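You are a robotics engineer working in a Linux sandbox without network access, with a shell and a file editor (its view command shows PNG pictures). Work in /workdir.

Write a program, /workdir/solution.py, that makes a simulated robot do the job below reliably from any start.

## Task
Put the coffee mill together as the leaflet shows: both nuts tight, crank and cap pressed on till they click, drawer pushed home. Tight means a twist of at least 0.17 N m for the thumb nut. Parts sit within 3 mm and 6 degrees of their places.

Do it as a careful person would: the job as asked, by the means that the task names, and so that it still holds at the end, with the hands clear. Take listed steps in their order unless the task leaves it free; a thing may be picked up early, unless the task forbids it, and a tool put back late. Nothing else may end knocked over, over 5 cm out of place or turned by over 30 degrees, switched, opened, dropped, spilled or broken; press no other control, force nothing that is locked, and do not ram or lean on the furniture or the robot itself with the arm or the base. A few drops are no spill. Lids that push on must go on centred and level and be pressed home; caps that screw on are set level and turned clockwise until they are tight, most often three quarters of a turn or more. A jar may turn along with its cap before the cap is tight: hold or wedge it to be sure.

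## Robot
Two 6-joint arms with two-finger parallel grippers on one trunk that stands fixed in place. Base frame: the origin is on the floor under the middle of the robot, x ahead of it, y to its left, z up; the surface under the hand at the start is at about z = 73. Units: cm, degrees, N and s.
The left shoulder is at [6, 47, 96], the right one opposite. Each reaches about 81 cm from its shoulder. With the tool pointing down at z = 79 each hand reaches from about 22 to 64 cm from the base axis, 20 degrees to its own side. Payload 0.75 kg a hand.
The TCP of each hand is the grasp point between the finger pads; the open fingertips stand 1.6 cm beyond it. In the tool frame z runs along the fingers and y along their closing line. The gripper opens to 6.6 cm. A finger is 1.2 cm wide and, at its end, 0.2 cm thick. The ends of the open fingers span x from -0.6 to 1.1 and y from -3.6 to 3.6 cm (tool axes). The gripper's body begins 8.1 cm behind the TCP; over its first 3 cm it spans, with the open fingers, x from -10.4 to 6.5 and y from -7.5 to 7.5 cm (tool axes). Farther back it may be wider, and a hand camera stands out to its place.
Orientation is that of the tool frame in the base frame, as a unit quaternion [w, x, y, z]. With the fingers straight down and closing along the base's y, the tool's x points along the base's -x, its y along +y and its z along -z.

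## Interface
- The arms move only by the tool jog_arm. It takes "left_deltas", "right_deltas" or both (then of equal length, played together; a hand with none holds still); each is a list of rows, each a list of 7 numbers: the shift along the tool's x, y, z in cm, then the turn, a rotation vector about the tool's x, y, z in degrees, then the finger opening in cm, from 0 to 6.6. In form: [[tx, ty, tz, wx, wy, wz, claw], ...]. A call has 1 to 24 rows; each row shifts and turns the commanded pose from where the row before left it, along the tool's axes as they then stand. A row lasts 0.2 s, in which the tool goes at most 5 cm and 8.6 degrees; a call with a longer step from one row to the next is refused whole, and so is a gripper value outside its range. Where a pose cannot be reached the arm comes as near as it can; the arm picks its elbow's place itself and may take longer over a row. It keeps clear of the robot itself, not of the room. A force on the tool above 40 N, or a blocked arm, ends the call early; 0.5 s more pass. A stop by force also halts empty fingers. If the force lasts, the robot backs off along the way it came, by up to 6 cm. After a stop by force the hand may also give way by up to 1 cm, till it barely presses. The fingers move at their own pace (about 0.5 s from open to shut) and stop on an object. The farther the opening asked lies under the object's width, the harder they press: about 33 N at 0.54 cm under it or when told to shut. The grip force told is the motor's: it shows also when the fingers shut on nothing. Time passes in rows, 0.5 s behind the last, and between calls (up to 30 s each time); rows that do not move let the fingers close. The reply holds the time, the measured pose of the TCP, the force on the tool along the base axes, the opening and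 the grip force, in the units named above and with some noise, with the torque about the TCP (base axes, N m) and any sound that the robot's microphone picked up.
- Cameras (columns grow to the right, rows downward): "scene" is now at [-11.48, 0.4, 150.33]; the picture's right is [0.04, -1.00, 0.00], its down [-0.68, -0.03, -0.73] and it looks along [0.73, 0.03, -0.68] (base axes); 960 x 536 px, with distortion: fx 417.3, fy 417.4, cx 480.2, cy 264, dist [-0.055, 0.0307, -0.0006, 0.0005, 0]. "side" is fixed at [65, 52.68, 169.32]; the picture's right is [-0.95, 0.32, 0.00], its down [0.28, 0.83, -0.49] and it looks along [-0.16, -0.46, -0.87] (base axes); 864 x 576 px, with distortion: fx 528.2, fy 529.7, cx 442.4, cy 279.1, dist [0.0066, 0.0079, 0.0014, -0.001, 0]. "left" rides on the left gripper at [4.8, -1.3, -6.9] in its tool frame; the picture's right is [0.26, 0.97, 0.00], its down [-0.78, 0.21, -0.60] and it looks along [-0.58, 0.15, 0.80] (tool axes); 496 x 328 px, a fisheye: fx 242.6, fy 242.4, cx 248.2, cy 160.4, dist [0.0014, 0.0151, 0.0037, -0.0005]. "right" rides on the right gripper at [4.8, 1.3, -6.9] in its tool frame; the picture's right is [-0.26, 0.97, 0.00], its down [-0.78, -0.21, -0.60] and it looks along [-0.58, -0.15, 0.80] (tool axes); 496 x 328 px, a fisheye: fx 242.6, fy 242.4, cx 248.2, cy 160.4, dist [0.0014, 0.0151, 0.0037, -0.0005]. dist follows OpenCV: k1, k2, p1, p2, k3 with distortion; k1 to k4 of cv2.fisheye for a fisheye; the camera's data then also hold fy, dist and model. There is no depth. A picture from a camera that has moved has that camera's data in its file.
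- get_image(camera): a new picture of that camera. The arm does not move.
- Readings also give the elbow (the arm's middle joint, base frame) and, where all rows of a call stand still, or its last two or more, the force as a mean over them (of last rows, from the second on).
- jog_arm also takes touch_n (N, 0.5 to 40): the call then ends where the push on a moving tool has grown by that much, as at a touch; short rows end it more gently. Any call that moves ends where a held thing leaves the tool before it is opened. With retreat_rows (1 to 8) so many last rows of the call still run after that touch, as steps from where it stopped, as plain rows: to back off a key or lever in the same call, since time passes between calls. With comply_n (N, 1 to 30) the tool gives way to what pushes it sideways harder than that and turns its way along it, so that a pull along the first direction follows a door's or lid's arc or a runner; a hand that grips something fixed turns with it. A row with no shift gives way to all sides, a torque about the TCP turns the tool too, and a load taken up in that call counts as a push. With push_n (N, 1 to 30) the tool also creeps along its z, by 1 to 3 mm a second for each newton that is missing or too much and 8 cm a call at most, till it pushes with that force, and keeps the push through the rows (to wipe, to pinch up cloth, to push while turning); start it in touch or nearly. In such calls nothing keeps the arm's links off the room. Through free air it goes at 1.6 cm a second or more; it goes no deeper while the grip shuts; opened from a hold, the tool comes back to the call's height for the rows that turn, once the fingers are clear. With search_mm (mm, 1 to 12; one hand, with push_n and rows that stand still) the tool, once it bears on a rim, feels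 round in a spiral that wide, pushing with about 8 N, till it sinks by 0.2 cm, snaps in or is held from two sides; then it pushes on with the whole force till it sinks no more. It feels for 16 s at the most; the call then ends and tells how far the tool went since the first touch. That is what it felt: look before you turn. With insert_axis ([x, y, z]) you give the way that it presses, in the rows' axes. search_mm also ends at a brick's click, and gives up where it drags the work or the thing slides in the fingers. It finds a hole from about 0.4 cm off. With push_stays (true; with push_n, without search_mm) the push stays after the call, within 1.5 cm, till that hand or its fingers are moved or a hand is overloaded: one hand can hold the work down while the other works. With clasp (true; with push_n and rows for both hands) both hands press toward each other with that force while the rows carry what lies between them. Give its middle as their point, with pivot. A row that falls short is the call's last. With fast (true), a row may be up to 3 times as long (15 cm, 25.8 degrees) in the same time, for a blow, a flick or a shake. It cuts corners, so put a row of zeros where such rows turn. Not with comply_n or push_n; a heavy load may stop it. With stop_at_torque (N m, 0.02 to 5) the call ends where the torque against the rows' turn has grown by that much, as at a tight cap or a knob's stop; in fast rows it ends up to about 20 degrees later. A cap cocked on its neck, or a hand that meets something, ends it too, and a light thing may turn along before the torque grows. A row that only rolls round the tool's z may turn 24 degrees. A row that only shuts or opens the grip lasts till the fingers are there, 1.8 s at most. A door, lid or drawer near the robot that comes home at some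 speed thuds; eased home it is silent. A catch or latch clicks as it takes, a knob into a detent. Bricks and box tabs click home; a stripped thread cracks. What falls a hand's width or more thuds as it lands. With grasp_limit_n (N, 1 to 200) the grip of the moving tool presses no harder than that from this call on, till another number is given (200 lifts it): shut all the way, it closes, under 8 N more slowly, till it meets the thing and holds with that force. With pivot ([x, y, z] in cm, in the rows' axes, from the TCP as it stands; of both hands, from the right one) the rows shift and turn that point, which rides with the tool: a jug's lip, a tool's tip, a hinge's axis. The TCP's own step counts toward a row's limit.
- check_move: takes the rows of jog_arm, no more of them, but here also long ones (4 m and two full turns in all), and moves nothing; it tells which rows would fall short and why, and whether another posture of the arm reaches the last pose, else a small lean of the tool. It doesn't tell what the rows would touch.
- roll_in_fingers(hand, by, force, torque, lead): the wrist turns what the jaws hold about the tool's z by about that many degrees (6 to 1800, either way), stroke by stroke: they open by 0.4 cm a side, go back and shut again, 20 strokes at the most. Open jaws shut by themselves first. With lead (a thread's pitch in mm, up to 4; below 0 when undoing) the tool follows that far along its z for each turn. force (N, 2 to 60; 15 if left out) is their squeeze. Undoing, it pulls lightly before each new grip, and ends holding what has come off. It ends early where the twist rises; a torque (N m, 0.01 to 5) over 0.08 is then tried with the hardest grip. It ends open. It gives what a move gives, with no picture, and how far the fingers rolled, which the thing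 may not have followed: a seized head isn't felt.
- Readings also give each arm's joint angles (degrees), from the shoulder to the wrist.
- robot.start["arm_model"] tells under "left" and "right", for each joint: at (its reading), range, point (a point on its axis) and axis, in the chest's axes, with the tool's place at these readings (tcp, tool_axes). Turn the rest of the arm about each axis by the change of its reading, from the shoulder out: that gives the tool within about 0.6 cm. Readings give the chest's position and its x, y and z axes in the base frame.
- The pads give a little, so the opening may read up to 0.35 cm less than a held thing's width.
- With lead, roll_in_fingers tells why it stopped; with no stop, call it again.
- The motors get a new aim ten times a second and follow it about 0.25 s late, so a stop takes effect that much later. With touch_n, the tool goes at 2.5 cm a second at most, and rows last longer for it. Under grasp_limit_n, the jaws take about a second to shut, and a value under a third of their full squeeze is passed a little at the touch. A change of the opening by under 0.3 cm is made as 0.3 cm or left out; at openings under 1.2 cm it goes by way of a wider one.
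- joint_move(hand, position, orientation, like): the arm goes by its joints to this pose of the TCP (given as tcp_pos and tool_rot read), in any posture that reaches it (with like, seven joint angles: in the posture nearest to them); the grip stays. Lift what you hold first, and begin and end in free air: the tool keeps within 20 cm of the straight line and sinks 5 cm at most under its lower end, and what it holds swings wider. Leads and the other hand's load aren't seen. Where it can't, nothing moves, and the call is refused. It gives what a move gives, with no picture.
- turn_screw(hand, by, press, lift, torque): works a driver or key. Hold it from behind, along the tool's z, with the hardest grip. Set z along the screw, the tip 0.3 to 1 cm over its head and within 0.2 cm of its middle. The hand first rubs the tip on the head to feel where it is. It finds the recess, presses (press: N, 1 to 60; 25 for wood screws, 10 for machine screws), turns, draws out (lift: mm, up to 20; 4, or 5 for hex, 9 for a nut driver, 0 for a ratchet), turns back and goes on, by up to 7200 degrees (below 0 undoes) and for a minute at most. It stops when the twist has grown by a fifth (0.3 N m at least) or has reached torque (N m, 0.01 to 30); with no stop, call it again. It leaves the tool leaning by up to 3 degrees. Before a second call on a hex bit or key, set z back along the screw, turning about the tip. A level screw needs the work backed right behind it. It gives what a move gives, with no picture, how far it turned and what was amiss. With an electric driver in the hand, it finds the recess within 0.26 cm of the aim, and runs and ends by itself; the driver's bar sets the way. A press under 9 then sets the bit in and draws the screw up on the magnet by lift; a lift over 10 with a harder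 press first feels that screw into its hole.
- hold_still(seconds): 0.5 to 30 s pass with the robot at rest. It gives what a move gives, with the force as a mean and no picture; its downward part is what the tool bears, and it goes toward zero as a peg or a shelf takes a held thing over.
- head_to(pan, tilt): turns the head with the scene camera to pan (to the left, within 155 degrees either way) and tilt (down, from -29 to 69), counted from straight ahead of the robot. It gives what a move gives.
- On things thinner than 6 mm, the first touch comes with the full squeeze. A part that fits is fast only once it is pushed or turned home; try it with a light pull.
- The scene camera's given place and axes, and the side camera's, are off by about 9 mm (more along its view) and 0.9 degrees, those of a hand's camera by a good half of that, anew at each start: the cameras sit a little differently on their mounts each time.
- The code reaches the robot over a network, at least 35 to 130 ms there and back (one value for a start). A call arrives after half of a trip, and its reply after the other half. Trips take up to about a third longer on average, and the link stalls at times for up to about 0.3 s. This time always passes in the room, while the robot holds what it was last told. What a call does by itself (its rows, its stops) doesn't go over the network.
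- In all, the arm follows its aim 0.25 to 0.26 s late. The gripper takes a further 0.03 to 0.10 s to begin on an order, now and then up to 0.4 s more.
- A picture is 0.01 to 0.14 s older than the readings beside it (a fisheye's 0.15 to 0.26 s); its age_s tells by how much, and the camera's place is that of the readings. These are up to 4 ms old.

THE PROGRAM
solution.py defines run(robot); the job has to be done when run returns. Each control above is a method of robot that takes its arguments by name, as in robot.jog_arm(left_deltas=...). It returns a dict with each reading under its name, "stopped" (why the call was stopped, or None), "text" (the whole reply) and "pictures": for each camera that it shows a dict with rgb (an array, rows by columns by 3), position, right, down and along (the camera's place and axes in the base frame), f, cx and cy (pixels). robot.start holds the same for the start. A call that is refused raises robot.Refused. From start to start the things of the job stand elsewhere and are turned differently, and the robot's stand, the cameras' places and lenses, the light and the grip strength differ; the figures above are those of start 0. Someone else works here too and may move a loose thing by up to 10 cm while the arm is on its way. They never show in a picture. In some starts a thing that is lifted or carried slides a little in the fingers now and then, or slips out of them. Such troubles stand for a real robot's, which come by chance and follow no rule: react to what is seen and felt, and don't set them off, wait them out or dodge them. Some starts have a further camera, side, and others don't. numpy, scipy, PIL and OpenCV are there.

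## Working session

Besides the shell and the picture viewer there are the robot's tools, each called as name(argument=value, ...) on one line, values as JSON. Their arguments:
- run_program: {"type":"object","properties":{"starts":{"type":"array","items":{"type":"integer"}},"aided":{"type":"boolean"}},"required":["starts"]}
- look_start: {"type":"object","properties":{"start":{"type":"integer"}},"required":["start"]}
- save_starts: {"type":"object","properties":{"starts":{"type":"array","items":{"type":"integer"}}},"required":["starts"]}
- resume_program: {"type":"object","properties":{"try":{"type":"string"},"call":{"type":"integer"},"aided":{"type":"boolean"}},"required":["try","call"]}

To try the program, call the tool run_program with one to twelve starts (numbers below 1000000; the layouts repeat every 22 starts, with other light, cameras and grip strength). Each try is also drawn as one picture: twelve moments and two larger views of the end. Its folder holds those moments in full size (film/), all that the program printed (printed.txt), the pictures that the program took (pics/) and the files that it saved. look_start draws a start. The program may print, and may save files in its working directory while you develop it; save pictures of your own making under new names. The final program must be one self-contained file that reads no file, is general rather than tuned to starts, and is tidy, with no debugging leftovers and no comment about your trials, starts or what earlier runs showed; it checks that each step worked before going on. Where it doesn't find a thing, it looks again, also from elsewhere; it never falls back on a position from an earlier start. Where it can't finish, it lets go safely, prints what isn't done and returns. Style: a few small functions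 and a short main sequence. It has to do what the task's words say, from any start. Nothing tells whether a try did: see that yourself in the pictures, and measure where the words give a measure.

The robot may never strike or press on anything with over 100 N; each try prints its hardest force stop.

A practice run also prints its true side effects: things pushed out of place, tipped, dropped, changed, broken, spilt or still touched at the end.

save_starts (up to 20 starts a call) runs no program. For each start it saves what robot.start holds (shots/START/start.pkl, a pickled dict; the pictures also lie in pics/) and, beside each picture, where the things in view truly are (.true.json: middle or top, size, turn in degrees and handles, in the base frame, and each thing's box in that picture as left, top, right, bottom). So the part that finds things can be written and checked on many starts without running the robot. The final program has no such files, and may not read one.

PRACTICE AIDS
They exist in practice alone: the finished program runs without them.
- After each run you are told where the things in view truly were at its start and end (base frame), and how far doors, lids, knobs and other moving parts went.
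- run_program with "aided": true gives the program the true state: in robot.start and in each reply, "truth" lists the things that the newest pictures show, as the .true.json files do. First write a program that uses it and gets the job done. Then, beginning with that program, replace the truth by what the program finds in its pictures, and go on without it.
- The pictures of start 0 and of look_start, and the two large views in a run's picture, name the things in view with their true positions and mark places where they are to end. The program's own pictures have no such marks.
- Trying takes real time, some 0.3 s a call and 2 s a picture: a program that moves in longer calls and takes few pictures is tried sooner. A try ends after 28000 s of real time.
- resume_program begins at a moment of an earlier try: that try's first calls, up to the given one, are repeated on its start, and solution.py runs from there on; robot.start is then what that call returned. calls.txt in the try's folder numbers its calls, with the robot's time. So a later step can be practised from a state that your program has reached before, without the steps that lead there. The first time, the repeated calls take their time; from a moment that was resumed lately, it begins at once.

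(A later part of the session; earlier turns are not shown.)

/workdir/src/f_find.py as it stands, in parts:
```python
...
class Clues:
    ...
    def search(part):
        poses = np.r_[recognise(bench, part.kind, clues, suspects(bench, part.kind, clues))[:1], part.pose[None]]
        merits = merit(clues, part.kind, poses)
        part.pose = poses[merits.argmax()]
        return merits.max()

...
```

```bash
cd /workdir; cat src/y_tools.py src/z_debug.py dev.py ed.py lg.sh
```

```text
KINDS = {k.name: k for k, _ in STEPS}
def overlay(v,bodies,S=3,at=None,half=None,col=(0,255,255),spacing=4):
    from PIL import Image
    im=cv2.resize(v.picture['rgb'],None,fx=S,fy=S,interpolation=cv2.INTER_CUBIC)
    for k,b in enumerate(bodies):
        p,t=v.outline(b,spacing)
        for u in v.project(carry(b.world(),p)):
            cv2.circle(im,tuple(np.rint(((u+.5)*S-.5)*16).astype(int)),12,col,-1,cv2.LINE_AA,4)
    if at is not None:
        c=np.rint((v.project(np.array(at,float))+.5)*S).astype(int);h=int(half*S)
        im=np.array(Image.fromarray(im).crop((c[0]-h,c[1]-h,c[0]+h,c[1]+h)))
    return im
def true_mill(truth):
    t=[t for t in truth if t['name']=='mill box'][0];return shift([t['centre'][0],t['centre'][1],74.5])@spin(Z,t['yaw']+90)
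def true_poses(t,F):
    """candidate poses of a truth entry, the most likely first"""
    k=KINDS[t['name']];mid=shift(-k.shape.middle);c=shift(t['centre']);yaw=t['yaw']+(180 if k is DRAWER else 0)*0
    if t['tilt'] in (0,180): Ts=[c@spin(Z,yaw+a)@spin(X,t['tilt'])@mid for a in ((0,180) if k is DRAWER else (0,))];return Ts
    if k is CRANK and t['tilt']>60: Ts=[c@spin(Z,yaw)@spin(Y,a)@spin(X,s*t['tilt'])@mid for s in(1,-1) for a in range(-15,16,3)]
    elif t['tilt']>80: Ts=[c@spin(Z,yaw+a)@spin(X,t['tilt'])@mid for a in range(0,360,15)]
    else: Ts=[c@spin(Z,a)@spin(X,t['tilt'])@spin(Z,yaw+b-a)@mid for a in range(0,360,10) for b in ((0,180) if k is DRAWER else (0,))]
    G=[Body(BOARD,F),Body(Shape(SURROUNDS.solids[0]),F)];pts=np.r_[k.shape.corners,k.shape.edges(99*Z+X,.3)[0]]
    def pen(T):
        d=np.array([distances(carry(T,pts),[g]).min() for g in G]);return abs(d.min())+(.3*abs(d.max()) if t['tilt']<80 else 0)
    return sorted(Ts,key=pen)


import os, pickle, time, traceback
from PIL import Image
np.set_printoptions(precision=2, suppress=True, linewidth=200)
LOGF = open('log.txt', 'w')
T0 = time.time()
def log(*a):
    print('%4d %4.0f %4.0f' % (Spy.count, time.time() - T0, time.process_time()), *a, file=LOGF, flush=True)
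class Spy:
    count = 0; truth = {}; pic = 0; rows = []; F = None
    def __init__(s, robot):
        s.robot, s.start, s.Refused = robot, robot.start, robot.Refused
        s.see(robot.start)
    def see(s, d):
        if d.get('truth'):
            Spy.last = d['truth']
            for name in {t['name'] for t in d['truth']}:
                ts = [t for t in d['truth'] if t['name'] == name]
                if name == 'thumb nut' and len(ts) == 1 and len(Spy.truth.get(name, [])) == 2: ts.append(max(Spy.truth[name], key=lambda t: norm(np.subtract(t['centre'], ts[0]['centre']))))
                Spy.truth[name] = ts
            if Spy.F is None and 'mill box' in Spy.truth: Spy.F = true_mill(Spy.truth['mill box'])
    def __getattr__(s, name):
        f = getattr(s.robot, name)
        def call(**k):
            if time.time() - T0 > 4500: raise SystemError('out of time')
            d = f(**k); Spy.count += 1; s.see(d)
            if name == 'jog_arm':
                side = 'left' if 'left_deltas' in k else 'right'; rows = k[side + '_deltas']
                Spy.rows.append((side, rows, {a: b for a, b in k.items() if 'deltas' not in a}, {a: b for a, b in d.items() if a.startswith(side) or a in ('stopped', 'time_s')}))
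                odd = [l for l in d['text'].split('\n') if l and not l.startswith(('left', 'right', 'chest', 'head', 'time_s', 'stops so far'))]
                opts = {a: b for a, b in k.items() if 'deltas' not in a}
                log('   jog', side[0], len(rows), 'claw', round(rows[-1][6], 2), opts or '', 'pos', d[side + '_tcp_pos'], 'F', d[side + '_ft_force'], 'M', d[side + '_torque'], 'gap', d[side + '_finger_gap'], d[side + '_finger_force'], '!!' + str(odd) if odd else '')
            elif name == 'get_image': Spy.pic += 1
            return d
        return call
def traced(f, show=lambda *a, **k: ''):
    def g(*a, **k):
        log('>', f.__name__, show(*a, **k))
        try: return f(*a, **k)
        except Trouble as e: log('TROUBLE in', f.__name__, e); raise
    g.__name__ = f.__name__
    return g
def shot(tag, views, bodies, at, half=90):
    ims = [overlay(v, bodies, S=3, at=at, half=half) for v in views]
    if ims: Image.fromarray(np.concatenate(ims, 1)).save('o_%04d_%s.jpg' % (Spy.count, tag), quality=85)
def pose_text(T): return '%s tilt %.1f@%.0f yaw %.1f' % (place(T), angle_between(axis_z(T), Z), bearing(axis_z(T)), bearing(T[:, 0]))
def true_near(bench, part):
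    if Spy.F is None: return ''
    M = true_mill(Spy.truth['mill box']); est = carry(inv(bench.mill.world()), part.centre())
    t = min(Spy.truth.get(part.kind.name, [dict(centre=[0, 0, 0], tilt=0, yaw=0)]), key=lambda t: norm(carry(inv(M), np.array(t['centre'])) - est)); c = carry(inv(M), np.array(t['centre']))
    return 'true %s tilt %s yaw %s err %s' % (c.round(1), t['tilt'], t['yaw'], est - c)
_track = track
def track(bench, views, *bodies):
    _track(bench, views, *bodies); bench.views = views
    if not bodies and bench.seated() and bench.seated()[-1].kind in (CRANK, CAP) and len(views) == 1:
        p = bench.seated()[-1]; log('  top', difference(p.pose, p.goal), 'sup %.2f' % p.support, true_near(bench, p)); shot('top', views, [bench.mill] + bench.seated(), place(p.world()))
    if not bodies and bench.seated() and bench.seated()[-1].kind is NUT and len(views) == 1:
        nut = bench.seated()[-1]; log('  nut z %.2f sup %.2f' % (nut.pose[2, 3] - nut.goal[2, 3], nut.support), true_near(bench, nut), 'box %.2f' % bench.mill.support, 'mill', difference(bench.mill.pose, np.eye(4))[[0, 1, 5]])
        if Spy.pic % 3 == 0: shot('nut', views, [bench.mill] + bench.seated(), nut.centre())
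_measure = measure
def measure(bench, arm, seat, gate=0):
    r = _measure(bench, arm, seat, gate); p = arm.load
    log('  measure', p.kind.name, 'off', difference(arm.hand.anchor @ p.pose, r[0]), 'sup %.2f box %.2f' % (p.support, bench.mill.support), 'lean', *[turn_of(s.pose @ inv(s.seat))[:2] for s in bench.seated()[:1]], 'mill', difference(bench.mill.pose, np.eye(4))[[0, 1, 5]], true_near(bench, p))
    shot('measure', bench.views, [bench.mill, p] + bench.seated(), place(p.world()))
    return r
_sits = sits
def sits(bench, p, views):
    far = norm(to_go(bench, p)) > p.kind.proud + 2; r = _sits(bench, p, views)
    if not far: log('  sits', p.kind.name, r, Spy.fitted, 'sup %.2f' % p.support, p.points, true_near(bench, p)); shot('sits', views, [bench.mill, p], p.centre())
    return r
_to_go = to_go
def to_go(bench, p):
    r = _to_go(bench, p); Spy.fitted = np.array(r); return r
_register = register
def register(view, mover, bodies, reach):
    was = mover.pose; s = _register(view, mover, bodies, reach); log('  register', reach, 'sup %.2f' % s, difference(mover.pose, was), 'board', place(bodies[1].pose)); return s
_overview = overview
def overview(bench):
    v = _overview(bench); log('  overview mill', difference(bench.mill.pose, np.eye(4))[[0, 1, 5]], 'sup %.2f' % bench.mill.support, 'board', place(bench.board.pose), 'true', '' if Spy.F is None else difference(inv(Spy.F) @ true_mill(Spy.truth['mill box']), np.eye(4))[[0, 1, 5]]); return v
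_stroke = stroke
def stroke(arm, hands, claw, force):
    r = _stroke(arm, hands, claw, force); log('  stroke', len(hands) - 1, claw, force[2], r, arm.gap); return r
_study = study_load
def study_load(bench, arm):
    v = _study(bench, arm); p = arm.load
    log('  study', p.kind.name, 'sup %.2f' % p.support, 'moved', difference(p.pose, p.anchor), 'gap', arm.gap)
    if Spy.fresh or norm(difference(p.pose, p.anchor)[:3]) > .3: shot('study', [v], [p], p.centre(), 110)
    Spy.fresh = False; return v
Spy.fresh = True
_identify = identify
def identify(bench, p, views):
    r = _identify(bench, p, views); log('  identify', p.kind.name, r, 'sup %.2f' % p.support, pose_text(p.pose), true_near(bench, p)); shot('locate', views, [p], p.centre(), 70); Spy.fresh = True; return r
_place = place_parts
def place_parts(bench, clues, parts):
    _place(bench, clues, parts)
    for p in parts: log('  found', p.kind.name, carry(inv(bench.board.pose), p.centre()), true_near(bench, p))
_ease = Arm.ease
def ease(self, goal, *a, **k):
    tip = a[0] if a else np.eye(4); c = Spy.count; e = place(goal) - place(self.hand.anchor @ tip); ok = _ease(self, goal, *a, **k); log('  eased', ok, Spy.count - c, e, 'left', difference(goal, self.hand.anchor @ tip)); return ok
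Arm.ease = ease
_follow = Arm.follow
def follow(self, path, *a, **k):
    r = _follow(self, path, *a, **k); log('   followed', self.side, 'q', self.q.round(0), 'miss', path[-1] - self.q, place(self.pose_at(path[-1])) - self.position()); return r
Arm.follow = follow
pick = traced(pick, lambda b, arm, part, g, hand: '%s %s tilt %.0f az %.0f %s depth %.2f' % (arm.side, part.kind.name, angle_between(axis_z(hand), -Z), bearing(axis_z(hand)), '^' if hand[2, 0] > 0 else 'v', part.kind.depths[g]))
_gap = drawer_gap
def drawer_gap(bench, p):
    try: r = _gap(bench, p)
    finally: shot('gap', bench.views, [bench.mill, p], carry(p.world(), np.array([0, -9, 2.])))
    log('  gap %.2f sup %.2f' % (r, p.support), p.points, len(bench.views), true_near(bench, p)); return r
_press = Arm.press
def press(self, *a):
    c = Spy.count; _press(self, *a); log('  pressed', self.clicks, Spy.count - c, self.side, 'tilt %.0f az %.0f' % (angle_between(axis_z(self.hand.anchor), -Z), bearing(axis_z(self.hand.anchor))), Spy.rows[-2][3][self.side + '_ft_force'])
Arm.press = press
set_down, insert, let_go, share_work, survey, recover, fetch, locate, get_ready, assemble, lift = map(traced, (set_down, insert, let_go, share_work, survey, recover, fetch, locate, get_ready, assemble, lift)); shove = traced(shove, lambda b, s: s); FINISH = {k: traced(f) for k, f in FINISH.items()}; pass_gate = traced(pass_gate, lambda b, a, s, g: g)

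def checkpoint(b, step):
    pack = dict(head=b.head and b.head.pose, mill=b.mill.pose, board=b.board.pose, parts=[(p.pose, p.seat) for p in b.parts], random=b.random, arms=[{k: getattr(a, k) for k in ('bias', 'tool', 'doubt', 'claw', 'sent', 'given_mount', 'mount', 'told', 'gap', 'force')} for a in b.arms])
    pickle.dump(dict(bench=pack, step=step, count=Spy.count, F=Spy.F, truth=Spy.truth, key=Spy.key), open('ck_%s.pkl' % step, 'wb'))
    log('CHECKPOINT', step, 'call', Spy.count)
def restore(robot, path):
    D = pickle.load(open(path, 'rb')); s = D['bench']; Spy.count, Spy.F = D['count'], D['F']; Spy.truth = {**D['truth'], **Spy.truth}; Spy.key = D['key']
    robot.start = dict(robot.start, pictures={k: dict(position=np.zeros(3), right=X, down=Y, along=Z) for k in ('left', 'right')})
    if 'left_tcp_pos' not in robot.start: robot.start = dict(robot.hold_still(seconds=0.5), pictures=robot.start['pictures'])
    b = Bench(robot); b.mill.pose = s['mill']; b.board.pose = s['board']; b.random = s['random']; b.head = Body(None, s['head'])
    for a, d in zip(b.arms, s['arms']): a.__dict__.update(d); a.read(robot.start)
    for p, (p.pose, p.seat) in zip(b.parts, s['parts']):
        if p.seat is not None: p.parent = b.mill
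    return b, D['step']

def run(robot):
    robot = Spy(robot); step = -1
    try:
        if RESUME and robot.start.get('time_s', 1) > 0: bench, first = restore(robot, RESUME)
        else:
            bench, first, Spy.key = Bench(robot), 0, 0
            persist(bench, get_ready)
            for arm in bench.arms: log('bias', arm.bias, difference(arm.tool, TOOL))
            persist(bench, survey)
        for step, p in list(enumerate(bench.parts))[first:LAST]:
            checkpoint(bench, step)
            if step not in SKIP: persist(bench, assemble, p)
        checkpoint(bench, LAST); persist(bench, put_back); print('done')
    except Exception:
        log(traceback.format_exc()); print('step', step, traceback.format_exc()[-100:])
    pickle.dump((Spy.rows, {k: v for k, v in robot.start.items() if k != 'pictures'}), open('rows.pkl', 'wb'))
import os;os.environ["OMP_NUM_THREADS"]=os.environ["OPENBLAS_NUM_THREADS"]="1"
import sys,pickle,time,glob,json
from PIL import Image
from mont import mont
for _f in sorted(glob.glob('/workdir/src/[a-g]_*.py')): exec(compile(open(_f).read(),_f,'exec'),globals())
np.set_printoptions(precision=2,suppress=True,linewidth=170)
exec(open('/workdir/src/y_tools.py').read(),globals())
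class Fake:
    def __init__(s,n): s.start=pickle.load(open(f'/workdir/shots/{n}/start.pkl','rb'))
def truth_of(n):
    seen={}
    for f in sorted(glob.glob(f'/workdir/shots/{n}/pics/*.true.json')):
        for t in json.load(open(f))['things']: seen[(t['name'],tuple(t['centre']))]=t
    return list(seen.values())
def load(n):
    D=pickle.load(open(f'/workdir/data/{n}.pkl','rb'));b=Bench(Fake(n));b.board.pose=D['bench']['board'];V=[]
    for a,d in zip(b.arms,D['bench']['arms']): a.__dict__.update(d)
    for r in D['views']:
        p=dict(r['picture']);p['rgb']=cv2.imdecode(np.frombuffer(p['rgb'],np.uint8),1)
        if r['side']:
            arm=b.arms[r['side']=='right'];o=b.other(arm);arm.gap,o.gap=r['told'][1],r['told'][3];arm.note(r['told'][0]);o.note(r['told'][2])
            v=View(p,Body(None,arm.mount,parent=arm.hand),b.things()+arm.fingers+o.fingers+[Body(PALM,o.hand.pose)])
        else:
            v=View(p,Body(None,r['camera'],(0.9,0.9)),b.things());register(v,v.camera,b.things(),20);v.camera.loosen(None)
        v.r=r;v.tag=r['tag'];V.append(v)
    b.D=b.board.pose@inv(D['F']);b.F=D['F'];b.truth=D['truth']
    return b,V
import re
def pictures_of(run):
    calls=[l.split() for l in open(f'/workdir/runs/{run}/calls.txt')];nos=[int(c[0]) for c in calls if c[-1]=='get_image']
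    fs=sorted([f for f in glob.glob(f'/workdir/runs/{run}/pics/*.png') if not os.path.basename(f).startswith('000')],key=lambda f:int(os.path.basename(f).split('_')[0]))
    return dict(zip(nos[len(nos)-len(fs):],fs))
def read_picture(f):
    p=json.load(open(f[:-3]+'json'));p['rgb']=np.array(Image.open(f).convert('RGB'));return p
def bench_at(run,k):
    D=pickle.load(open(f'/workdir/runs/{run}/ck_{k}.pkl','rb'));s=D['bench'];b=Bench(Fake(0));b.mill.pose=s['mill'];b.board.pose=s['board']
    for a,d in zip(b.arms,s['arms']): a.__dict__.update(d);a.note(a.told)
    for p,(p.pose,p.seat) in zip(b.parts,s['parts']):
        if p.seat is not None:p.parent=b.mill
    b.truth=D['truth'];return b
def views_at(b,files,gaps):
    ps=[(b.arms['right' in os.path.basename(f)],read_picture(f)) for f in files]
    for (a,p),g in zip(ps,gaps): a.gap=g;a.note(camera_pose(p)@inv(a.given_mount))
    return [View(p,Body(None,a.mount,parent=a.hand),b.things()+a.fingers+b.other(a).fingers+[Body(PALM,b.other(a).hand.pose)]) for a,p in ps]
def numbers(s): return np.array(s.split(),float)
def sub(f,a,b,n=1):
    f='/workdir/src/'+f;s=open(f).read();assert s.count(a)>=1,(f,a);open(f,'w').write(s.replace(a,b) if n==0 else s.replace(a,b,n))
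def cut(f,a,z,b):
    "replaces from a up to (not including) z"
    f='/workdir/src/'+f;s=open(f).read();i=s.index(a);j=s.index(z,i+1) if z else len(s);open(f,'w').write(s[:i]+b+s[j:])
#!/bin/bash
# lg.sh run pattern-from [n]
grep -v "jog\|followed\|study" runs/$1/log.txt | grep -v '^  File\|^    [a-z~^]\|^     *[~^]' | sed -n "/$2/,\$p" | cut -c1-${4:-205} | head -${3:-40}
```

```bash
cd /workdir; cat src/e_plan.py src/f_calib.py
```

```text
# ---------------------------------------------------------------- the bench: what stands where, and how to get round it

ROOM = Shape(block("", (-30, 19.5), (-62, 62), (0, 84)),          # the robot's own stand
             block("", (0, 120), (-90, -60), (0, 200)),           # the wall on the right
             block("", (56, 120), (-90, 90), (124, 200)))         # the cupboard overhead
SURROUNDS = Shape(block("table", (-60, 60), (-90, 90), (-20, TABLE)),  # in the board's frame: the table and the leaflet
                  Hull("", [(x, y, z) for y in (-8, 52) for x, z in ((14, TABLE), (24, 26), (40, 26), (40, TABLE))]))
GRADE = np.r_[np.clip(0.15 + 0.1 * (FINGERTIP - BALLS[:, 2]), 0, 1.3), [1.5] * 5]    # room wanted round each ball
LIFTS = np.outer([0, 1.2, 4], Z)


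class Part(Body):
    """A part of the mill, with its `goal` in the box's frame; once it is built in, it has a `seat` and rides on the box."""

    def __init__(self, kind, pose, goal=None):
        super().__init__(kind.shape, pose)
        self.kind, self.goal, self.seat, self.views, self.tried = kind, goal, None, [], []

    def centre(self):
        return carry(self.world(), self.shape.middle)


def distances(points, bodies, limit=7.0):
    """How far each point is from the nearest body, up to limit."""
    flat = points.reshape(-1, 3)
    found = np.full(len(flat), limit)
    for body in bodies:
        for solid in body.shape.solids:
            T = body.world() @ solid.at
            corners = carry(T, solid.corners)
            low, high = corners.min(0) - limit, corners.max(0) + limit
            near = np.flatnonzero((flat[:, 1] > low[1]) & (flat[:, 1] < high[1]) & (flat[:, 2] < high[2]))
            near = near[(flat[near, 0] > low[0]) & (flat[near, 0] < high[0])]
            if len(near):
                found[near] = np.minimum(found[near], solid.distance(carry(inv(T), flat[near])))
    return found.reshape(points.shape[:-1])


class Bench:
    def __init__(self, robot):
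        self.robot, self.random = robot, np.random.default_rng(0)
        self.parts = [Part(kind, np.eye(4), kind.seats[i]) for kind, i in STEPS]
        self.arms = [Arm(robot, side) for side in ("left", "right")]
        self.board = Body(BOARD, shift([55, 0, 74.5]))
        self.mill, self.head = Body(BOX, np.eye(4), parent=self.board), None
        self.furniture = [Body(ROOM, np.eye(4)), Body(SURROUNDS, np.eye(4), parent=self.board)]

    def other(self, arm):
        return self.arms[1 - self.arms.index(arm)]

    def things(self, but=None):
        return [self.mill, self.board] + [part for part in self.parts if part is not but]

    def seated(self):
        return [part for part in self.parts if part.seat is not None]

    def loose(self):
        return [part for part in self.parts if part.seat is None]

    @contextlib.contextmanager
    def keeping_high(self):
        """Keeps the hands above anything that may lie about unseen."""
        self.furniture.append(Body(Shape(block("", (-24, 18), (-48, 48), (TABLE, 11))), np.eye(4), parent=self.board))
        try:
            yield
        finally:
            self.furniture.pop()

    def snap(self, arm):
        """A view from the arm's camera."""
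        picture = self.robot.get_image(camera=arm.side)["pictures"][arm.side]
        arm.note(camera_pose(picture) @ inv(arm.given_mount))
        other = self.other(arm)
        screens = self.things() + arm.fingers + other.fingers + [Body(PALM, other.hand.pose)]
        return View(picture, Body(None, arm.mount, parent=arm.hand), screens)

    def apart(self, arm, points):
        """How far points are from the other arm, where it is and where it is about to go."""
        other = self.other(arm)
        balls = [other.balls(q, other.gap + 1) for q in (other.q, *other.claim)]
        return np.min([(cdist(points.reshape(-1, 3), centres) - radii).min(1) for centres, radii in balls], 0).reshape(points.shape[:-1])

    def room(self, arm, q):
        """The least free room round the arm and its load at each of these joints."""
        centres, radii = arm.balls(q, arm.gap)
        if arm.load:
            skin = carry(arm.load.pose, arm.load.shape.edges(99 * Z + X, 2.0)[0])
            centres, radii = np.concatenate([centres, carry(arm.pose_at(q), skin)], -2), np.r_[radii, np.zeros(len(skin))]
        free = np.minimum(distances(centres, self.things(but=arm.load) + self.furniture), self.apart(arm, centres) - 1.5)
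        return (free - radii).min(-1)

    def travel(self, arm, goal):
        """Takes the arm to these joints by the safest of several ways: straight, over the top, or first aside."""
        def raised(q, height):
            lifts = q + np.outer(np.arange(40), [0, -1.5, 0.6, 0, 0, 0])
            return lifts[np.argmax(place(arm.pose_at(lifts))[:, 2] > height)]

        def risk(path):
            legs = [(a, b, np.abs(b - a) @ [1, 1, 1, 0.3, 0.3, 0.2]) for a, b in zip([arm.q] + path, path)]
            q = np.concatenate([np.linspace(a, b, int(length / 2.5) + 2)[1:] for a, b, length in legs])
            room = self.room(arm, q)
            return np.exp(-room / 0.6).sum() + 0.003 * len(q), room.min()

        least = min(0, self.room(arm, arm.q[None])[0] - 0.1)
        direct = [[goal]] + [[raised(arm.q, height), raised(goal, height), goal] for height in range(84, 113, 7)]
        asides = arm.joints_for(shift(self.random.normal(0, 6, (40, 3))) @ arm.hand.anchor)
        detours = ([q, raised(q, 98), raised(goal, 98), goal] for q in asides if strain(q) < np.inf)
        for paths in (direct, detours):
            (_, room), path = min(((risk(path), path) for path in paths), key=lambda option: option[0], default=((0, -9), []))
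            if room >= least:
                break
        else:
            raise Trouble(f"no free way for the {arm.side} arm")
        for q in path:
            if np.abs(q - arm.q).max() > 0.5 and not (q is not goal and np.array_equal(q, goal)):
                arm.follow([q], 3.0 if arm.load else 4.0)

    def park(self, arm):
        q = arm.joints_for(shift([33, 0.85 * arm.shoulder[1], 104]) @ aim(0, 0))
        if np.abs(q - arm.q).max() > 3:
            self.travel(arm, q)

    def viewpoint(self, arm, target, azimuth, elevation, distance):
        """Joints from which the arm's camera sees target from about that direction and distance, or None."""
        count, draw = 5000, self.random.uniform
        turns = aim(bearing(target - arm.shoulder) + draw(-90, 90, count), draw(0, 65, count), draw(-170, 170, count))
        rays = turns[:, :3, :3] @ arm.mount[:3, :3] @ unit(np.array([0, -0.17, 1]))
        spans = distance + self.random.exponential(3, count)
        eyes = target - spans[:, None] * rays
        q = arm.joints_for(shift(eyes) @ turns @ shift(-place(arm.mount)))
        cost = angle_between(rays, axis_z(aim(azimuth, 90 - elevation))) + 2.5 * spans + 10 * strain(q) + 0.02 * np.abs(q - arm.q).sum(1)
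        best = [i for i in np.argsort(cost)[:1500] if cost[i] < np.inf]
        screens = [b for b in self.things() if b.shape.distance(carry(inv(b.world()), target[None]))[0] > 0.6]
        for first in range(0, len(best), 25):
            some = best[first:first + 25]
            sight = distances(np.linspace(eyes[some], target, 24)[:-2], screens).min(0)
            free = np.flatnonzero((self.room(arm, q[some]) > 1.8) & (sight > 0.2))
            if len(free):
                return q[some[free[0]]]
        return None

    def look(self, arm, target, azimuth, elevation, distance):
        """A list with the view of target from about there, or with none where the arm cannot get there."""
        q = self.viewpoint(arm, target, azimuth, elevation, distance)
        if q is None:
            return []
        self.travel(arm, q)
        return [self.snap(arm)]

    def look_from_side(self, arm, point, azimuth, elevation, distance):
        """Like look, with a point of the board's frame and an azimuth that are mirrored for the right arm."""
        side = np.sign(arm.shoulder[1])
        return self.look(arm, carry(self.board.pose, np.multiply(point, [1, side, 1])), -side * azimuth, elevation, distance)

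    def hand_costs(self, arm, hands, gaps, shifts, bodies, least=0.0):
        """What it costs to bring the hand, open by gaps, to each of these poses from each of the shifts away."""
        tilt = angle_between(axis_z(hands), -Z)
        cost = np.where(tilt < 82, 0.15 * np.maximum(tilt - 62, 0), np.inf)
        gaps, tight = np.broadcast_to(gaps, cost.shape), np.full(len(cost), np.inf)
        for away in shifts:
            live = np.flatnonzero(cost < np.inf)
            q = arm.joints_for(shift(away) @ hands[live]) if len(live) else np.zeros((0, 6))
            cost[live] += strain(q) / len(shifts)
            live, q = live[cost[live] < np.inf], q[cost[live] < np.inf]
            if not len(live):
                break
            centres, radii = arm.balls(q, gaps[live])
            tight[live] = np.minimum(tight[live], ((distances(centres, bodies, 5.5) - radii) / GRADE).min(1))
            cost[tight < least] = np.inf
        return cost + 3 * np.exp(-1.5 * np.maximum(tight, -1)) + 15 * np.maximum(0.3 - tight, 0)

    def grasp_costs(self, arm, part, pose, shifts, allowed=True, shunned=()):
        """For each grasp of the part at pose: its lowest cost over the part's turns, and that hand pose.

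        A grasp costs more if it is like a shunned one.
        """
        kind = part.kind
        hands, allowed = pose @ kind.turns[:, None] @ kind.grasps, np.broadcast_to(allowed, len(kind.grasps))
        cost = np.full(hands.shape[:2], np.inf)
        cost[:, allowed] = self.hand_costs(
            arm, hands[:, allowed].reshape(-1, 4, 4), np.tile(opening(kind.widths[allowed]), len(hands)), shifts,
            self.things(but=part) + self.furniture + [Body(kind.shape, pose)]).reshape(len(hands), -1)
        for hand in shunned:
            cost += 1.5 * (norm(difference(hand, hands) * [9, 9, 9, 1, 1, 1], axis=-1) < 30)
        return cost.min(0) + 0.15 / kind.depths, hands[cost.argmin(0), np.arange(len(kind.grasps))]

    def seating_costs(self, arm, part, seat):
        """What each grasp costs at the seat; more if it would not do with the part tipped a little in the fingers."""
        kind = part.kind
        cost = self.grasp_costs(arm, part, seat, seating_shifts(kind), kind.seating)[0].reshape(-1, len(LEANS))
        tipped = [np.clip(np.maximum(np.roll(cost, n, 1), np.roll(cost, -n, 1)), cost, cost + 5) for n in (1, 2)]
        return (0.4 * cost + 0.35 * tipped[0] + 0.25 * tipped[1]).ravel()

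    def free_spot(self, part):
        """The roomiest place on the table that both hands reach."""
        spots = np.array([(x, y, place(self.board.pose)[2] + TABLE) for x in (30, 31.5, 33) for y in np.arange(-14, 15, 2)])
        room = distances(spots + 2 * Z, [p for p in self.parts if p is not part], 13.0)
        return spots[np.argmax(room - 0.12 * np.abs(spots[:, 1]) - 0.2 * np.abs(spots[:, 0] - 31))]

    def stopovers(self, part, rests):
        """Poses in which the part, lying in one of these ways, may be set down to be taken anew."""
        kind, spot = part.kind, self.free_spot(part)
        return [resting(kind, spin(Z, yaw) @ rest, spot) for rest in rests
                for yaw in range(0, 1 if len(kind.turns) > 2 and abs(rest[2, 2]) > 0.9 else 360, 30)]

    def plan(self, part, seat, toll):
        """The first move (arm, grasp, hand pose, next pose) of the best chain to the part's seat, with a toll on each move."""
        kind, taken = part.kind, [self.grasp_costs(arm, part, part.world(), LIFTS, shunned=part.tried) for arm in self.arms]
        nodes = [np.array([cost for cost, _ in taken]), np.array([self.seating_costs(arm, part, seat) for arm in self.arms])]
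        poses = [part.world(), seat]
        if (nodes[0] + nodes[1]).min() > toll + 1.5:
            poses += self.stopovers(part, [rest for rest in kind.rests if rest[2, 2] > max(-0.5, axis_z(part.world())[2] - 0.6)])
            nodes += [np.array([self.grasp_costs(arm, part, pose, LIFTS[::2])[0] for arm in self.arms]) for pose in poses[2:]]
        moves = np.array([[(a + b).min() + toll for b in nodes] for a in nodes])
        total = moves[0] + shortest_path(moves, directed=False, indices=1)
        step = 1 + np.argmin(total[1:])
        if total[step] == np.inf:
            raise Trouble(f"no way to take the {kind.name}")
        side, grasp = np.unravel_index(np.argmin(nodes[0] + nodes[step]), nodes[0].shape)
        return self.arms[side], grasp, taken[side][1][grasp], poses[step]


def opening(width):
    return np.minimum(width + 1.4, WIDE_OPEN)


def seating_shifts(kind):
    top = kind.gates[0] + 2
    return np.outer(np.linspace(kind.proud, top, int(top / 2.5) + 2), kind.way)


def resting(kind, turned, spot):
    """The pose of a part that is turned so and lies with its middle over spot."""
    corners = carry(turned, kind.shape.corners)
    return shift(spot - np.r_[carry(turned, kind.shape.middle)[:2], corners[:, 2].min()]) @ turned


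# ---------------------------------------------------------------- finding the mill and calibrating against it


def best_fit(sightings, body, poses, reaches):
    """Fits from each of these poses of body and keeps the best; returns its support."""
    results = []
    for body.pose in poses:
        results.append((fit(sightings, reaches), body.pose))
    body.pose = max(results, key=lambda result: result[0])[1]
    return fit(sightings, (3, 2, 2))


def register(view, mover, bodies, reach):
    """Corrects mover, which is or carries the view's camera, so that the bodies fit the picture."""
    start, eye, guesses = mover.pose, inv(mover.world()) @ view.camera.world(), []
    for x, y, roll in itertools.product((-1, 0, 1), (-1, 0, 1), np.linspace(-1, 1, 5) * reach / 7):
        mover.pose = shift(mover.slack[:3] * [x, y, 0]) @ start @ eye @ spin(Z, roll) @ inv(eye)
        (right, down), score = slide(view, bodies, reach)
        guesses.append((score, mover.pose @ eye @ turn(np.degrees([down, -right, 0]) / view.f) @ inv(eye)))
    guesses.sort(key=lambda guess: -guess[0])
    return best_fit([(view, body) for body in bodies], mover, [pose for _, pose in guesses[:5]], (10, 8, 6, 6, 4, 4))


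def recentre(view, body, reach):
    """Shifts a body across the line of sight to where the picture shows it, at most `reach` pixels away."""
    pixels, _ = slide(view, [body], reach)
    middle = carry(body.world(), body.shape.middle)
    slope = (view.project(middle + 0.1 * np.eye(3)) - view.project(middle)).T / 0.1
    return shift(np.linalg.pinv(slope) @ pixels) @ body.pose


def scene_view(bench, pan=0, tilt=48):
    bench.robot.head_to(pan=pan, tilt=tilt)
    picture = bench.robot.get_image(camera="scene")["pictures"]["scene"]
    return View(picture, Body(None, camera_pose(picture), (0.9, 0.9)), [bench.mill, bench.board])


def find_board(bench):
    """Finds the board, with the box on it, in the head camera's picture."""
    for pan, tilt in ((0, 48), (12, 40), (-12, 55)):
        view, board, guesses = scene_view(bench, pan, tilt), bench.board, []
        height = place(board.pose)[2]
        for x, y in itertools.product((48, 56, 64), range(-24, 25, 8)):
            board.pose = shift([x, y, height])
            pixels, score = slide(view, [bench.mill, board], 22)
            guesses.append((score, shift(view.point_at(view.project(place(board.pose)) + pixels, height))))
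        guesses.sort(key=lambda guess: -guess[0])
        view.camera.loosen(None)
        board.loosen((30, 30, 1, 0.5, 0.5, 4))
        support = best_fit([(view, bench.mill), (view, board)], board, [pose for _, pose in guesses[:4]], (8, 6, 4, 3))
        board.pose = shift([*view.point_at(view.project(place(board.pose)), height)]) @ spin(Z, bearing(board.pose[:, 0]))
        board.loosen(None)
        if support > 0.35:
            return
    raise Trouble("the mill's box was not found")


def calibrate_camera(bench, arm):
    """Finds where the hand's camera sits from how it sees the fingers."""
    camera, sightings = Body(None, arm.mount, (0.7, 0.4)), []
    for claw in (2.0, 5.5):
        arm.grip(claw)
        picture = bench.snap(arm).picture
        fingers = [Body(finger.shape, finger.pose) for finger in arm.fingers]
        view = View(picture, camera, fingers)
        sightings += [(view, finger) for finger in fingers[:2]]
    starts = shift(list(itertools.product((-0.7, 0, 0.7), repeat=3))) @ arm.mount
    best_fit(sightings, camera, starts, (18, 14, 10, 6, 4, 3))
    arm.mount = camera.pose


def adjust_arms(bench, sights, board):
    """Finds the joint offsets, tool offsets and place of the board that explain the sights best."""
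    spreads = np.r_[([1.5] * 6 + [0.3] * 3 + [1.2] * 3) * 2, 2.5, 2.5, 0.4, 0.05, 0.05, 1.5]

    def residuals(x):
        step = x * spreads
        for arm, own in zip(bench.arms, step[:24].reshape(2, 12)):
            arm.bias, arm.tool = own[:6], nudge(TOOL, own[6:])
        bench.board.pose = nudge(board, step[24:])
        misses = [weight @ difference(bench.board.pose @ seen, arm.pose_at(q)) for arm, q, seen, weight in sights]
        return np.concatenate([x] + [miss / (1 + miss @ miss / 12) ** 0.25 for miss in misses])

    residuals(least_squares(residuals, np.zeros(len(spreads)), ftol=1e-3).x)
    for arm in bench.arms:
        arm.note(arm.told)


def calibrate_arms(bench):
    """Each hand looks at the mill from several sides; the joints' readings are then corrected to agree with that."""
    board, sights = bench.board.pose, []
    for arm in bench.arms:
        known = set()
        for viewpoint in 2 * CALIBRATION_VIEWS:
            views = [] if viewpoint in known else bench.look_from_side(arm, *viewpoint)
            hand = arm.hand if sights else arm.hand.loosen((3.2, 3.2, 1.2, 3, 3, 3))    # the head may have misjudged the board
            if views and register(views[0], hand, [bench.mill, bench.board], 42 if len(known) < 2 else 20) > 0.4:
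                weight = np.linalg.cholesky(inv(arm.hand.spread + np.diag(np.repeat([0.05, 0.15], 3) ** 2))).T
                sights.append((arm, arm.q, inv(bench.board.pose) @ arm.hand.pose, weight))
                adjust_arms(bench, sights, board)
                known.add(viewpoint)
        if len(known) < 4:
            raise Trouble(f"the {arm.side} camera did not make out the mill")
        arm.doubt = (0.12, 0.3)
        bench.park(arm)


def get_ready(bench):
    """Finds the mill and calibrates both cameras and both arms."""
    for arm in bench.arms:
        bench.park(arm)
    find_board(bench)
    for arm in bench.arms:
        calibrate_camera(bench, arm)
    with bench.keeping_high():
        calibrate_arms(bench)


CALIBRATION_VIEWS = [((-2, 0, 5), 30, 45, 28), ((-6, 0, 3), 0, 55, 26), ((0, 14, 2), 60, 55, 30), ((-3, 22, 0), 20, 60, 32),
                     ((-3, 0, 7), 45, 65, 18), ((-3, 0, 7), 10, 35, 20), ((0, 0, 7), 75, 40, 18), ((-3, 0, 7), 45, 25, 18)]
```

```bash
cd /workdir; grep -h -A1 "search_mm" runs/040_*/log.txt runs/039_*/log.txt runs/038_*/log.txt 2>/dev/null | cut -c1-330 | head -80
```

```text
 605 1369  111    jog r 3 claw 0.0 {'push_n': 6, 'search_mm': 4, 'insert_axis': [-0.6218732592383583, -0.028013193551639247, 0.7826167072272993]} pos [59.82, -9.62, 85.21] F [4.3, 2.8, 0.5] M [-0.13, 0.15, 0.1] gap 2.33 32.7 !!['the right tool went since the first touch: [-0.12, 0.16, -0.68]', 'stopped in row 3 (right hand): it 
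 606 1370  111    jog r 2 claw 0.0  pos [59.82, -9.63, 85.26] F [-1.5, -0.8, -5.2] M [0.12, -0.06, -0.08] gap 2.33 33.0 
--
1222 2102  161    jog r 3 claw 0.0 {'push_n': 6, 'search_mm': 4, 'insert_axis': [0.7312677775521046, -0.04564382326136447, 0.6805615908292881]} pos [54.95, -5.16, 93.23] F [-2.1, -3.8, -0.2] M [0.07, -0.12, 0.1] gap 1.68 33.0 !!['the right tool went since the first touch: [-0.09, -0.48, -0.85]', 'stopped in row 3 (right hand): i
1223 2103  161    jog r 2 claw 0.0  pos [55.03, -5.12, 93.43] F [4.7, 6.6, -4.1] M [-0.1, 0.17, -0.15] gap 1.68 32.8 
--
1226 2222  163    jog l 3 claw 0.0 {'push_n': 6, 'search_mm': 4, 'insert_axis': [0.7973495690856768, -0.07497142506223606, 0.5988430095634604]} pos [55.11, 0.29, 91.93] F [-2.8, 2.8, 0.1] M [-0.18, -0.16, 0.11] gap 1.88 32.0 !!['the left tool went since the first touch: [0.53, -0.22, -2.06]', 'stopped in row 3 (left hand): it sa
1227 2223  163    jog l 2 claw 0.0  pos [55.1, 0.21, 92.0] F [-0.9, -0.5, -6.8] M [0.0, -0.18, 0.03] gap 1.88 31.6 
--
1278 2254  168    jog l 3 claw 0.0 {'push_n': 6, 'search_mm': 4, 'insert_axis': [0.6767743669140025, -0.0614918742340741, 0.7336178880666231]} pos [55.04, -0.15, 90.7] F [-3.6, 2.5, -0.1] M [-0.11, -0.2, 0.08] gap 1.87 33.0 !!['the left tool went since the first touch: [0.08, -0.09, -2.1]', 'stopped in row 3 (left hand): it sank
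1279 2255  168    jog l 2 claw 0.0  pos [55.02, -0.2, 90.78] F [2.6, -2.0, -5.4] M [-0.06, -0.2, 0.08] gap 1.87 33.5 
--
 597 1422  117    jog r 3 claw 0.0 {'push_n': 6, 'search_mm': 4, 'insert_axis': [0.8426504050252689, 0.008203098746082473, 0.538398555051657]} pos [59.68, -5.85, 85.19] F [15.1, 10.9, 6.7] M [-0.07, -0.07, -0.22] gap 2.33 28.5 !!['the right tool went since the first touch: [-0.31, -1.06, -0.07]']
 598 1423  117    jog r 2 claw 0.0  pos [59.65, -5.9, 85.22] F [15.4, 9.8, -0.2] M [0.08, 0.09, -0.07] gap 2.33 27.6 
--
 295  660   94    jog r 3 claw 0.0 {'push_n': 6, 'search_mm': 4, 'insert_axis': [0.7201237164279604, -0.07844278978464887, 0.6893972452576118]} pos [54.88, -5.7, 87.94] F [-3.7, -3.9, -0.2] M [0.04, -0.22, 0.14] gap 5.72 32.7 !!['the right tool went since the first touch: [-0.69, -0.44, -1.21]', 'stopped in row 3 (right hand): i
 296  661   94    jog r 2 claw 0.0  pos [54.86, -5.63, 88.06] F [-1.2, -0.4, -4.9] M [-0.02, 0.11, 0.08] gap 5.72 32.7 
--
 357  719   98    jog r 3 claw 0.0 {'push_n': 6, 'search_mm': 4, 'insert_axis': [-0.6434616380707345, 0.0460693267527425, 0.7640907913748703]} pos [50.45, -5.5, 84.48] F [-1.8, -0.7, 1.8] M [0.21, -0.03, 0.19] gap 2.35 32.4 !!['the right tool went since the first touch: [-0.06, -0.05, -0.58]', 'stopped in row 3 (right hand): it 
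 358  720   98    jog r 2 claw 0.0  pos [50.44, -5.51, 84.49] F [0.3, -1.1, -6.7] M [0.08, -0.12, 0.21] gap 2.35 33.3 
--
1206 2139  150    jog r 3 claw 0.0 {'push_n': 6, 'search_mm': 4, 'insert_axis': [0.7271256630982921, -0.08407087606897576, 0.6813371836769688]} pos [55.31, -11.28, 92.94] F [-1.7, -1.7, 1.8] M [0.04, -0.04, 0.04] gap 1.7 33.2 !!['the right tool went since the first touch: [0.07, -0.38, -0.85]', 'stopped in row 3 (right hand): it
1207 2140  150    jog r 2 claw 0.0  pos [55.39, -11.24, 93.13] F [3.5, 4.3, -4.4] M [0.08, 0.08, -0.06] gap 1.7 32.8 
--
 302  486   54    jog r 3 claw 0.0 {'push_n': 6, 'search_mm': 4, 'insert_axis': [0.8111782333567099, 0.07221679323820704, 0.5803228485099284]} pos [55.47, 1.09, 86.95] F [0.3, -1.6, -1.1] M [0.09, -0.09, 0.17] gap 5.72 32.7 !!['the right tool went since the first touch: [-0.08, -0.21, -2.32]', 'stopped in row 3 (right hand): it 
 303  487   54    jog r 2 claw 0.0  pos [55.52, 1.1, 87.06] F [6.7, 8.4, -7.2] M [-0.14, 0.15, -0.26] gap 5.72 32.9 
--
 329  541   56    jog r 3 claw 0.0 {'push_n': 6, 'search_mm': 4, 'insert_axis': [0.8169023530455193, 0.0622585731342918, 0.5734059780469474]} pos [55.65, 1.1, 86.89] F [1.4, 0.7, 6.9] M [-0.16, -0.21, -0.51] gap 5.67 31.7 !!['the right tool went since the first touch: [-0.03, -0.2, -0.23]']
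 330  542   56    jog r 2 claw 0.0  pos [55.63, 1.1, 86.86] F [2.6, 1.5, -2.7] M [0.01, -0.19, -0.15] gap 5.67 31.9 
--
1226 2338  116    jog l 3 claw 0.0 {'push_n': 6, 'search_mm': 4, 'insert_axis': [0.7005079327530884, -0.007400341312940809, 0.7136062437356094]} pos [55.06, -0.36, 92.3] F [-8.2, 6.2, -0.4] M [-0.18, -0.2, 0.09] gap 1.87 33.1 !!['the left tool went since the first touch: [0.39, -0.05, -2.1]', 'stopped in row 3 (left hand): it sa
1227 2339  116    jog l 2 claw 0.0  pos [55.22, -0.49, 92.6] F [10.9, -7.2, -3.3] M [0.14, 0.22, -0.08] gap 1.87 32.9 
--
1324 2406  122    jog r 3 claw 0.0 {'push_n': 6, 'search_mm': 4, 'insert_axis': [0.7219875472011847, 0.059749585794661095, 0.6893213827263626]} pos [54.56, -0.13, 92.73] F [-3.4, -5.0, -0.2] M [0.15, -0.19, 0.13] gap 1.66 33.2 !!['the right tool went since the first touch: [-0.12, -0.54, -0.85]', 'stopped in row 3 (right hand): 
1325 2407  122    jog r 2 claw 0.0  pos [54.62, -0.15, 92.83] F [5.4, 7.0, -4.8] M [-0.1, 0.17, -0.09] gap 1.66 32.9 
--
 420  643   72    jog l 3 claw 0.0 {'push_n': 6, 'search_mm': 4, 'insert_axis': [-0.7565085998169869, -0.014277369411194627, 0.6538278788225828]} pos [50.23, 0.18, 84.96] F [1.7, -3.4, -0.3] M [-0.16, 0.2, -0.13] gap 2.34 33.3 !!['the left tool went since the first touch: [-0.44, -0.09, -0.71]', 'stopped in row 3 (left hand): it
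 421  645   72    jog l 2 claw 0.0  pos [50.22, 0.18, 84.96] F [0.4, -0.9, -7.1] M [0.14, -0.09, 0.14] gap 2.34 33.3 
```

```bash
cd /workdir; grep -h "  sits" runs/040_*/log.txt runs/039_*/log.txt runs/038_*/log.txt | python3 -c "
import sys,re,collections
d=collections.defaultdict(list)
for l in sys.stdin:
    m=re.search(r'sits (\w+ \w+) (True|False) \[(.*?)\] sup ([\d.]+) (\d+).*err \[(.*?)\]',l)
    if m: d[m[1],m[2]].append((float(m[4]),max(abs(float(x)) for x in m[6].split())))
for k in sorted(d): print(k,' '.join('%.2f%s'%(s,'!' if e>.6 else '') for s,e in sorted(d[k])))
"; grep -c "" runs/040_*/log.txt; grep "TROUBLE in assemble" runs/040_*/log.txt | cut -c1-150
```

```text
('bean hopper', 'False') 0.76
('bean hopper', 'True') 0.67 0.67 0.67 0.68 0.68 0.68 0.69 0.69 0.70 0.71 0.71 0.71 0.71 0.72 0.73 0.73 0.74 0.74 0.75 0.75 0.75 0.76 0.76 0.77
('burr ring', 'True') 0.59 0.61 0.62 0.63 0.64 0.64 0.65 0.65 0.66 0.66 0.66 0.66 0.66 0.66 0.67 0.67 0.67 0.69 0.69 0.70 0.70 0.70 0.71 0.73
('burr spindle', 'True') 0.36 0.51 0.52 0.53 0.55 0.56 0.56 0.57 0.57 0.57 0.58 0.58 0.58 0.60 0.61 0.61 0.63 0.63 0.63 0.64 0.64 0.65 0.66 0.68
('grounds drawer', 'True') 0.45 0.55 0.55 0.56 0.60 0.60 0.60 0.61 0.61 0.62 0.62 0.63 0.63 0.63 0.63 0.64 0.66 0.66 0.67
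('hopper lid', 'True') 0.71 0.73 0.74 0.76 0.76 0.76 0.76 0.77 0.77 0.77 0.77 0.78 0.78 0.78 0.78 0.79 0.80 0.80 0.81 0.82 0.84
('mill crank', 'False') 0.42 0.52 0.67
('mill crank', 'True') 0.41 0.49 0.50 0.51 0.52 0.53 0.54 0.55 0.56 0.56 0.57 0.58 0.58 0.58 0.58 0.59 0.59 0.60 0.60 0.61
('setting collar', 'True') 0.64 0.68 0.70 0.71 0.72 0.72 0.72 0.73 0.74 0.75 0.75 0.76 0.77 0.77 0.77 0.77 0.78 0.78 0.78 0.79 0.82
('spindle cap', 'False') 0.18! 0.29!
('spindle cap', 'True') 0.31! 0.49 0.52 0.56 0.64 0.65 0.65 0.65 0.66 0.67 0.67 0.67 0.69 0.69 0.69 0.72 0.72 0.73 0.73 0.74 0.74 0.74 0.78
('thumb nut', 'True') 0.65 0.65 0.65 0.67 0.68 0.69 0.70 0.70 0.70 0.71 0.71 0.71 0.71 0.71 0.71 0.72 0.72 0.73 0.73 0.73 0.73 0.73 0.73 0.74 0.74 0.74 0.74 0.74 0.74 0.74 0.75 0.75 0.75 0.75 0.75 0.76 0.76 0.76 0.76 0.76 0.76 0.77 0.77 0.77 0.77 0.77 0.77 0.78 0.78 0.78 0.78 0.79 0.79 0.79 0.79 0.79 0.79 0.80 0.80 0.80 0.80 0.81 0.81 0.81 0.81 0.82 0.82 0.82
runs/040_start45/log.txt:2416
runs/040_start46/log.txt:2480
runs/040_start47/log.txt:2466
runs/040_start48/log.txt:3615
runs/040_start49/log.txt:2208
runs/040_start50/log.txt:2229
runs/040_start51/log.txt:2754
runs/040_start55/log.txt:2414
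runs/040_start57/log.txt:3111
runs/040_start59/log.txt:2180
runs/040_start64/log.txt:2248
runs/040_start65/log.txt:2232
runs/040_start45/log.txt:1282 2145  163 TROUBLE in assemble the spindle cap did not click
runs/040_start46/log.txt: 177  532   82 TROUBLE in assemble the burr ring slipped out of the fingers
runs/040_start46/log.txt: 381  753  114 TROUBLE in assemble the bean hopper does not sit in its place
runs/040_start47/log.txt: 811 1835  135 TROUBLE in assemble the box is not where it was
runs/040_start47/log.txt:1069 2072  156 TROUBLE in assemble the left arm was stopped in row 5 (left hand): the held thing left the tool
runs/040_start47/log.txt:1100 2094  160 TROUBLE in assemble the fingers missed the mill crank
runs/040_start47/log.txt:1127 2117  164 TROUBLE in assemble the mill crank slipped out of the fingers
runs/040_start48/log.txt:1231 2216  163 TROUBLE in assemble the mill crank does not sit in its place
runs/040_start48/log.txt:1395 2355  176 TROUBLE in assemble the spindle cap does not sit in its place
runs/040_start48/log.txt:1502 2453  197 TROUBLE in assemble the spindle cap was not found
runs/040_start48/log.txt:1612 2546  219 TROUBLE in assemble the spindle cap was not found
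runs/040_start48/log.txt:1725 2640  242 TROUBLE in assemble the spindle cap was not found
runs/040_start48/log.txt:1840 2729  263 TROUBLE in assemble the spindle cap was not found
runs/040_start48/log.txt:1944 2813  284 TROUBLE in assemble the spindle cap was not found
runs/040_start48/log.txt:2075 2929  309 TROUBLE in assemble the spindle cap was not found
runs/040_start48/log.txt:2186 3024  330 TROUBLE in assemble the spindle cap was not found
runs/040_start48/log.txt:2297 3120  352 TROUBLE in assemble the spindle cap was not found
runs/040_start48/log.txt:2407 3211  375 TROUBLE in assemble the spindle cap was not found
runs/040_start49/log.txt: 600 1425  118 TROUBLE in assemble the box is not where it was
runs/040_start50/log.txt:1241 2149  152 TROUBLE in assemble the right arm was stopped in row 5 (right hand): the held thing left the tool
runs/040_start51/log.txt: 727 1538  164 TROUBLE in assemble the thumb nut was not found
runs/040_start51/log.txt:1080 2043  209 TROUBLE in assemble the thumb nut is not on its stud
runs/040_start55/log.txt: 835 1814  124 TROUBLE in assemble the box is not where it was
runs/040_start57/log.txt:1078 2130  149 TROUBLE in assemble the mill crank does not sit in its place
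runs/040_start57/log.txt:1193 2249  181 TROUBLE in assemble the mill crank was not found
runs/040_start57/log.txt:1299 2358  212 TROUBLE in assemble the mill crank was not found
runs/040_start57/log.txt:1411 2466  244 TROUBLE in assemble the mill crank was not found
runs/040_start57/log.txt:1525 2571  277 TROUBLE in assemble the mill crank was not found
runs/040_start57/log.txt:1637 2671  308 TROUBLE in assemble the mill crank was not found
runs/040_start57/log.txt:1753 2775  340 TROUBLE in assemble the mill crank was not found
runs/040_start57/log.txt:1865 2890  373 TROUBLE in assemble the mill crank was not found
runs/040_start57/log.txt:1976 2994  405 TROUBLE in assemble the mill crank was not found
runs/040_start57/log.txt:2089 3102  437 TROUBLE in assemble the mill crank was not found
runs/040_start64/log.txt: 717 1618  114 TROUBLE in assemble the thumb nut is not on its stud
```

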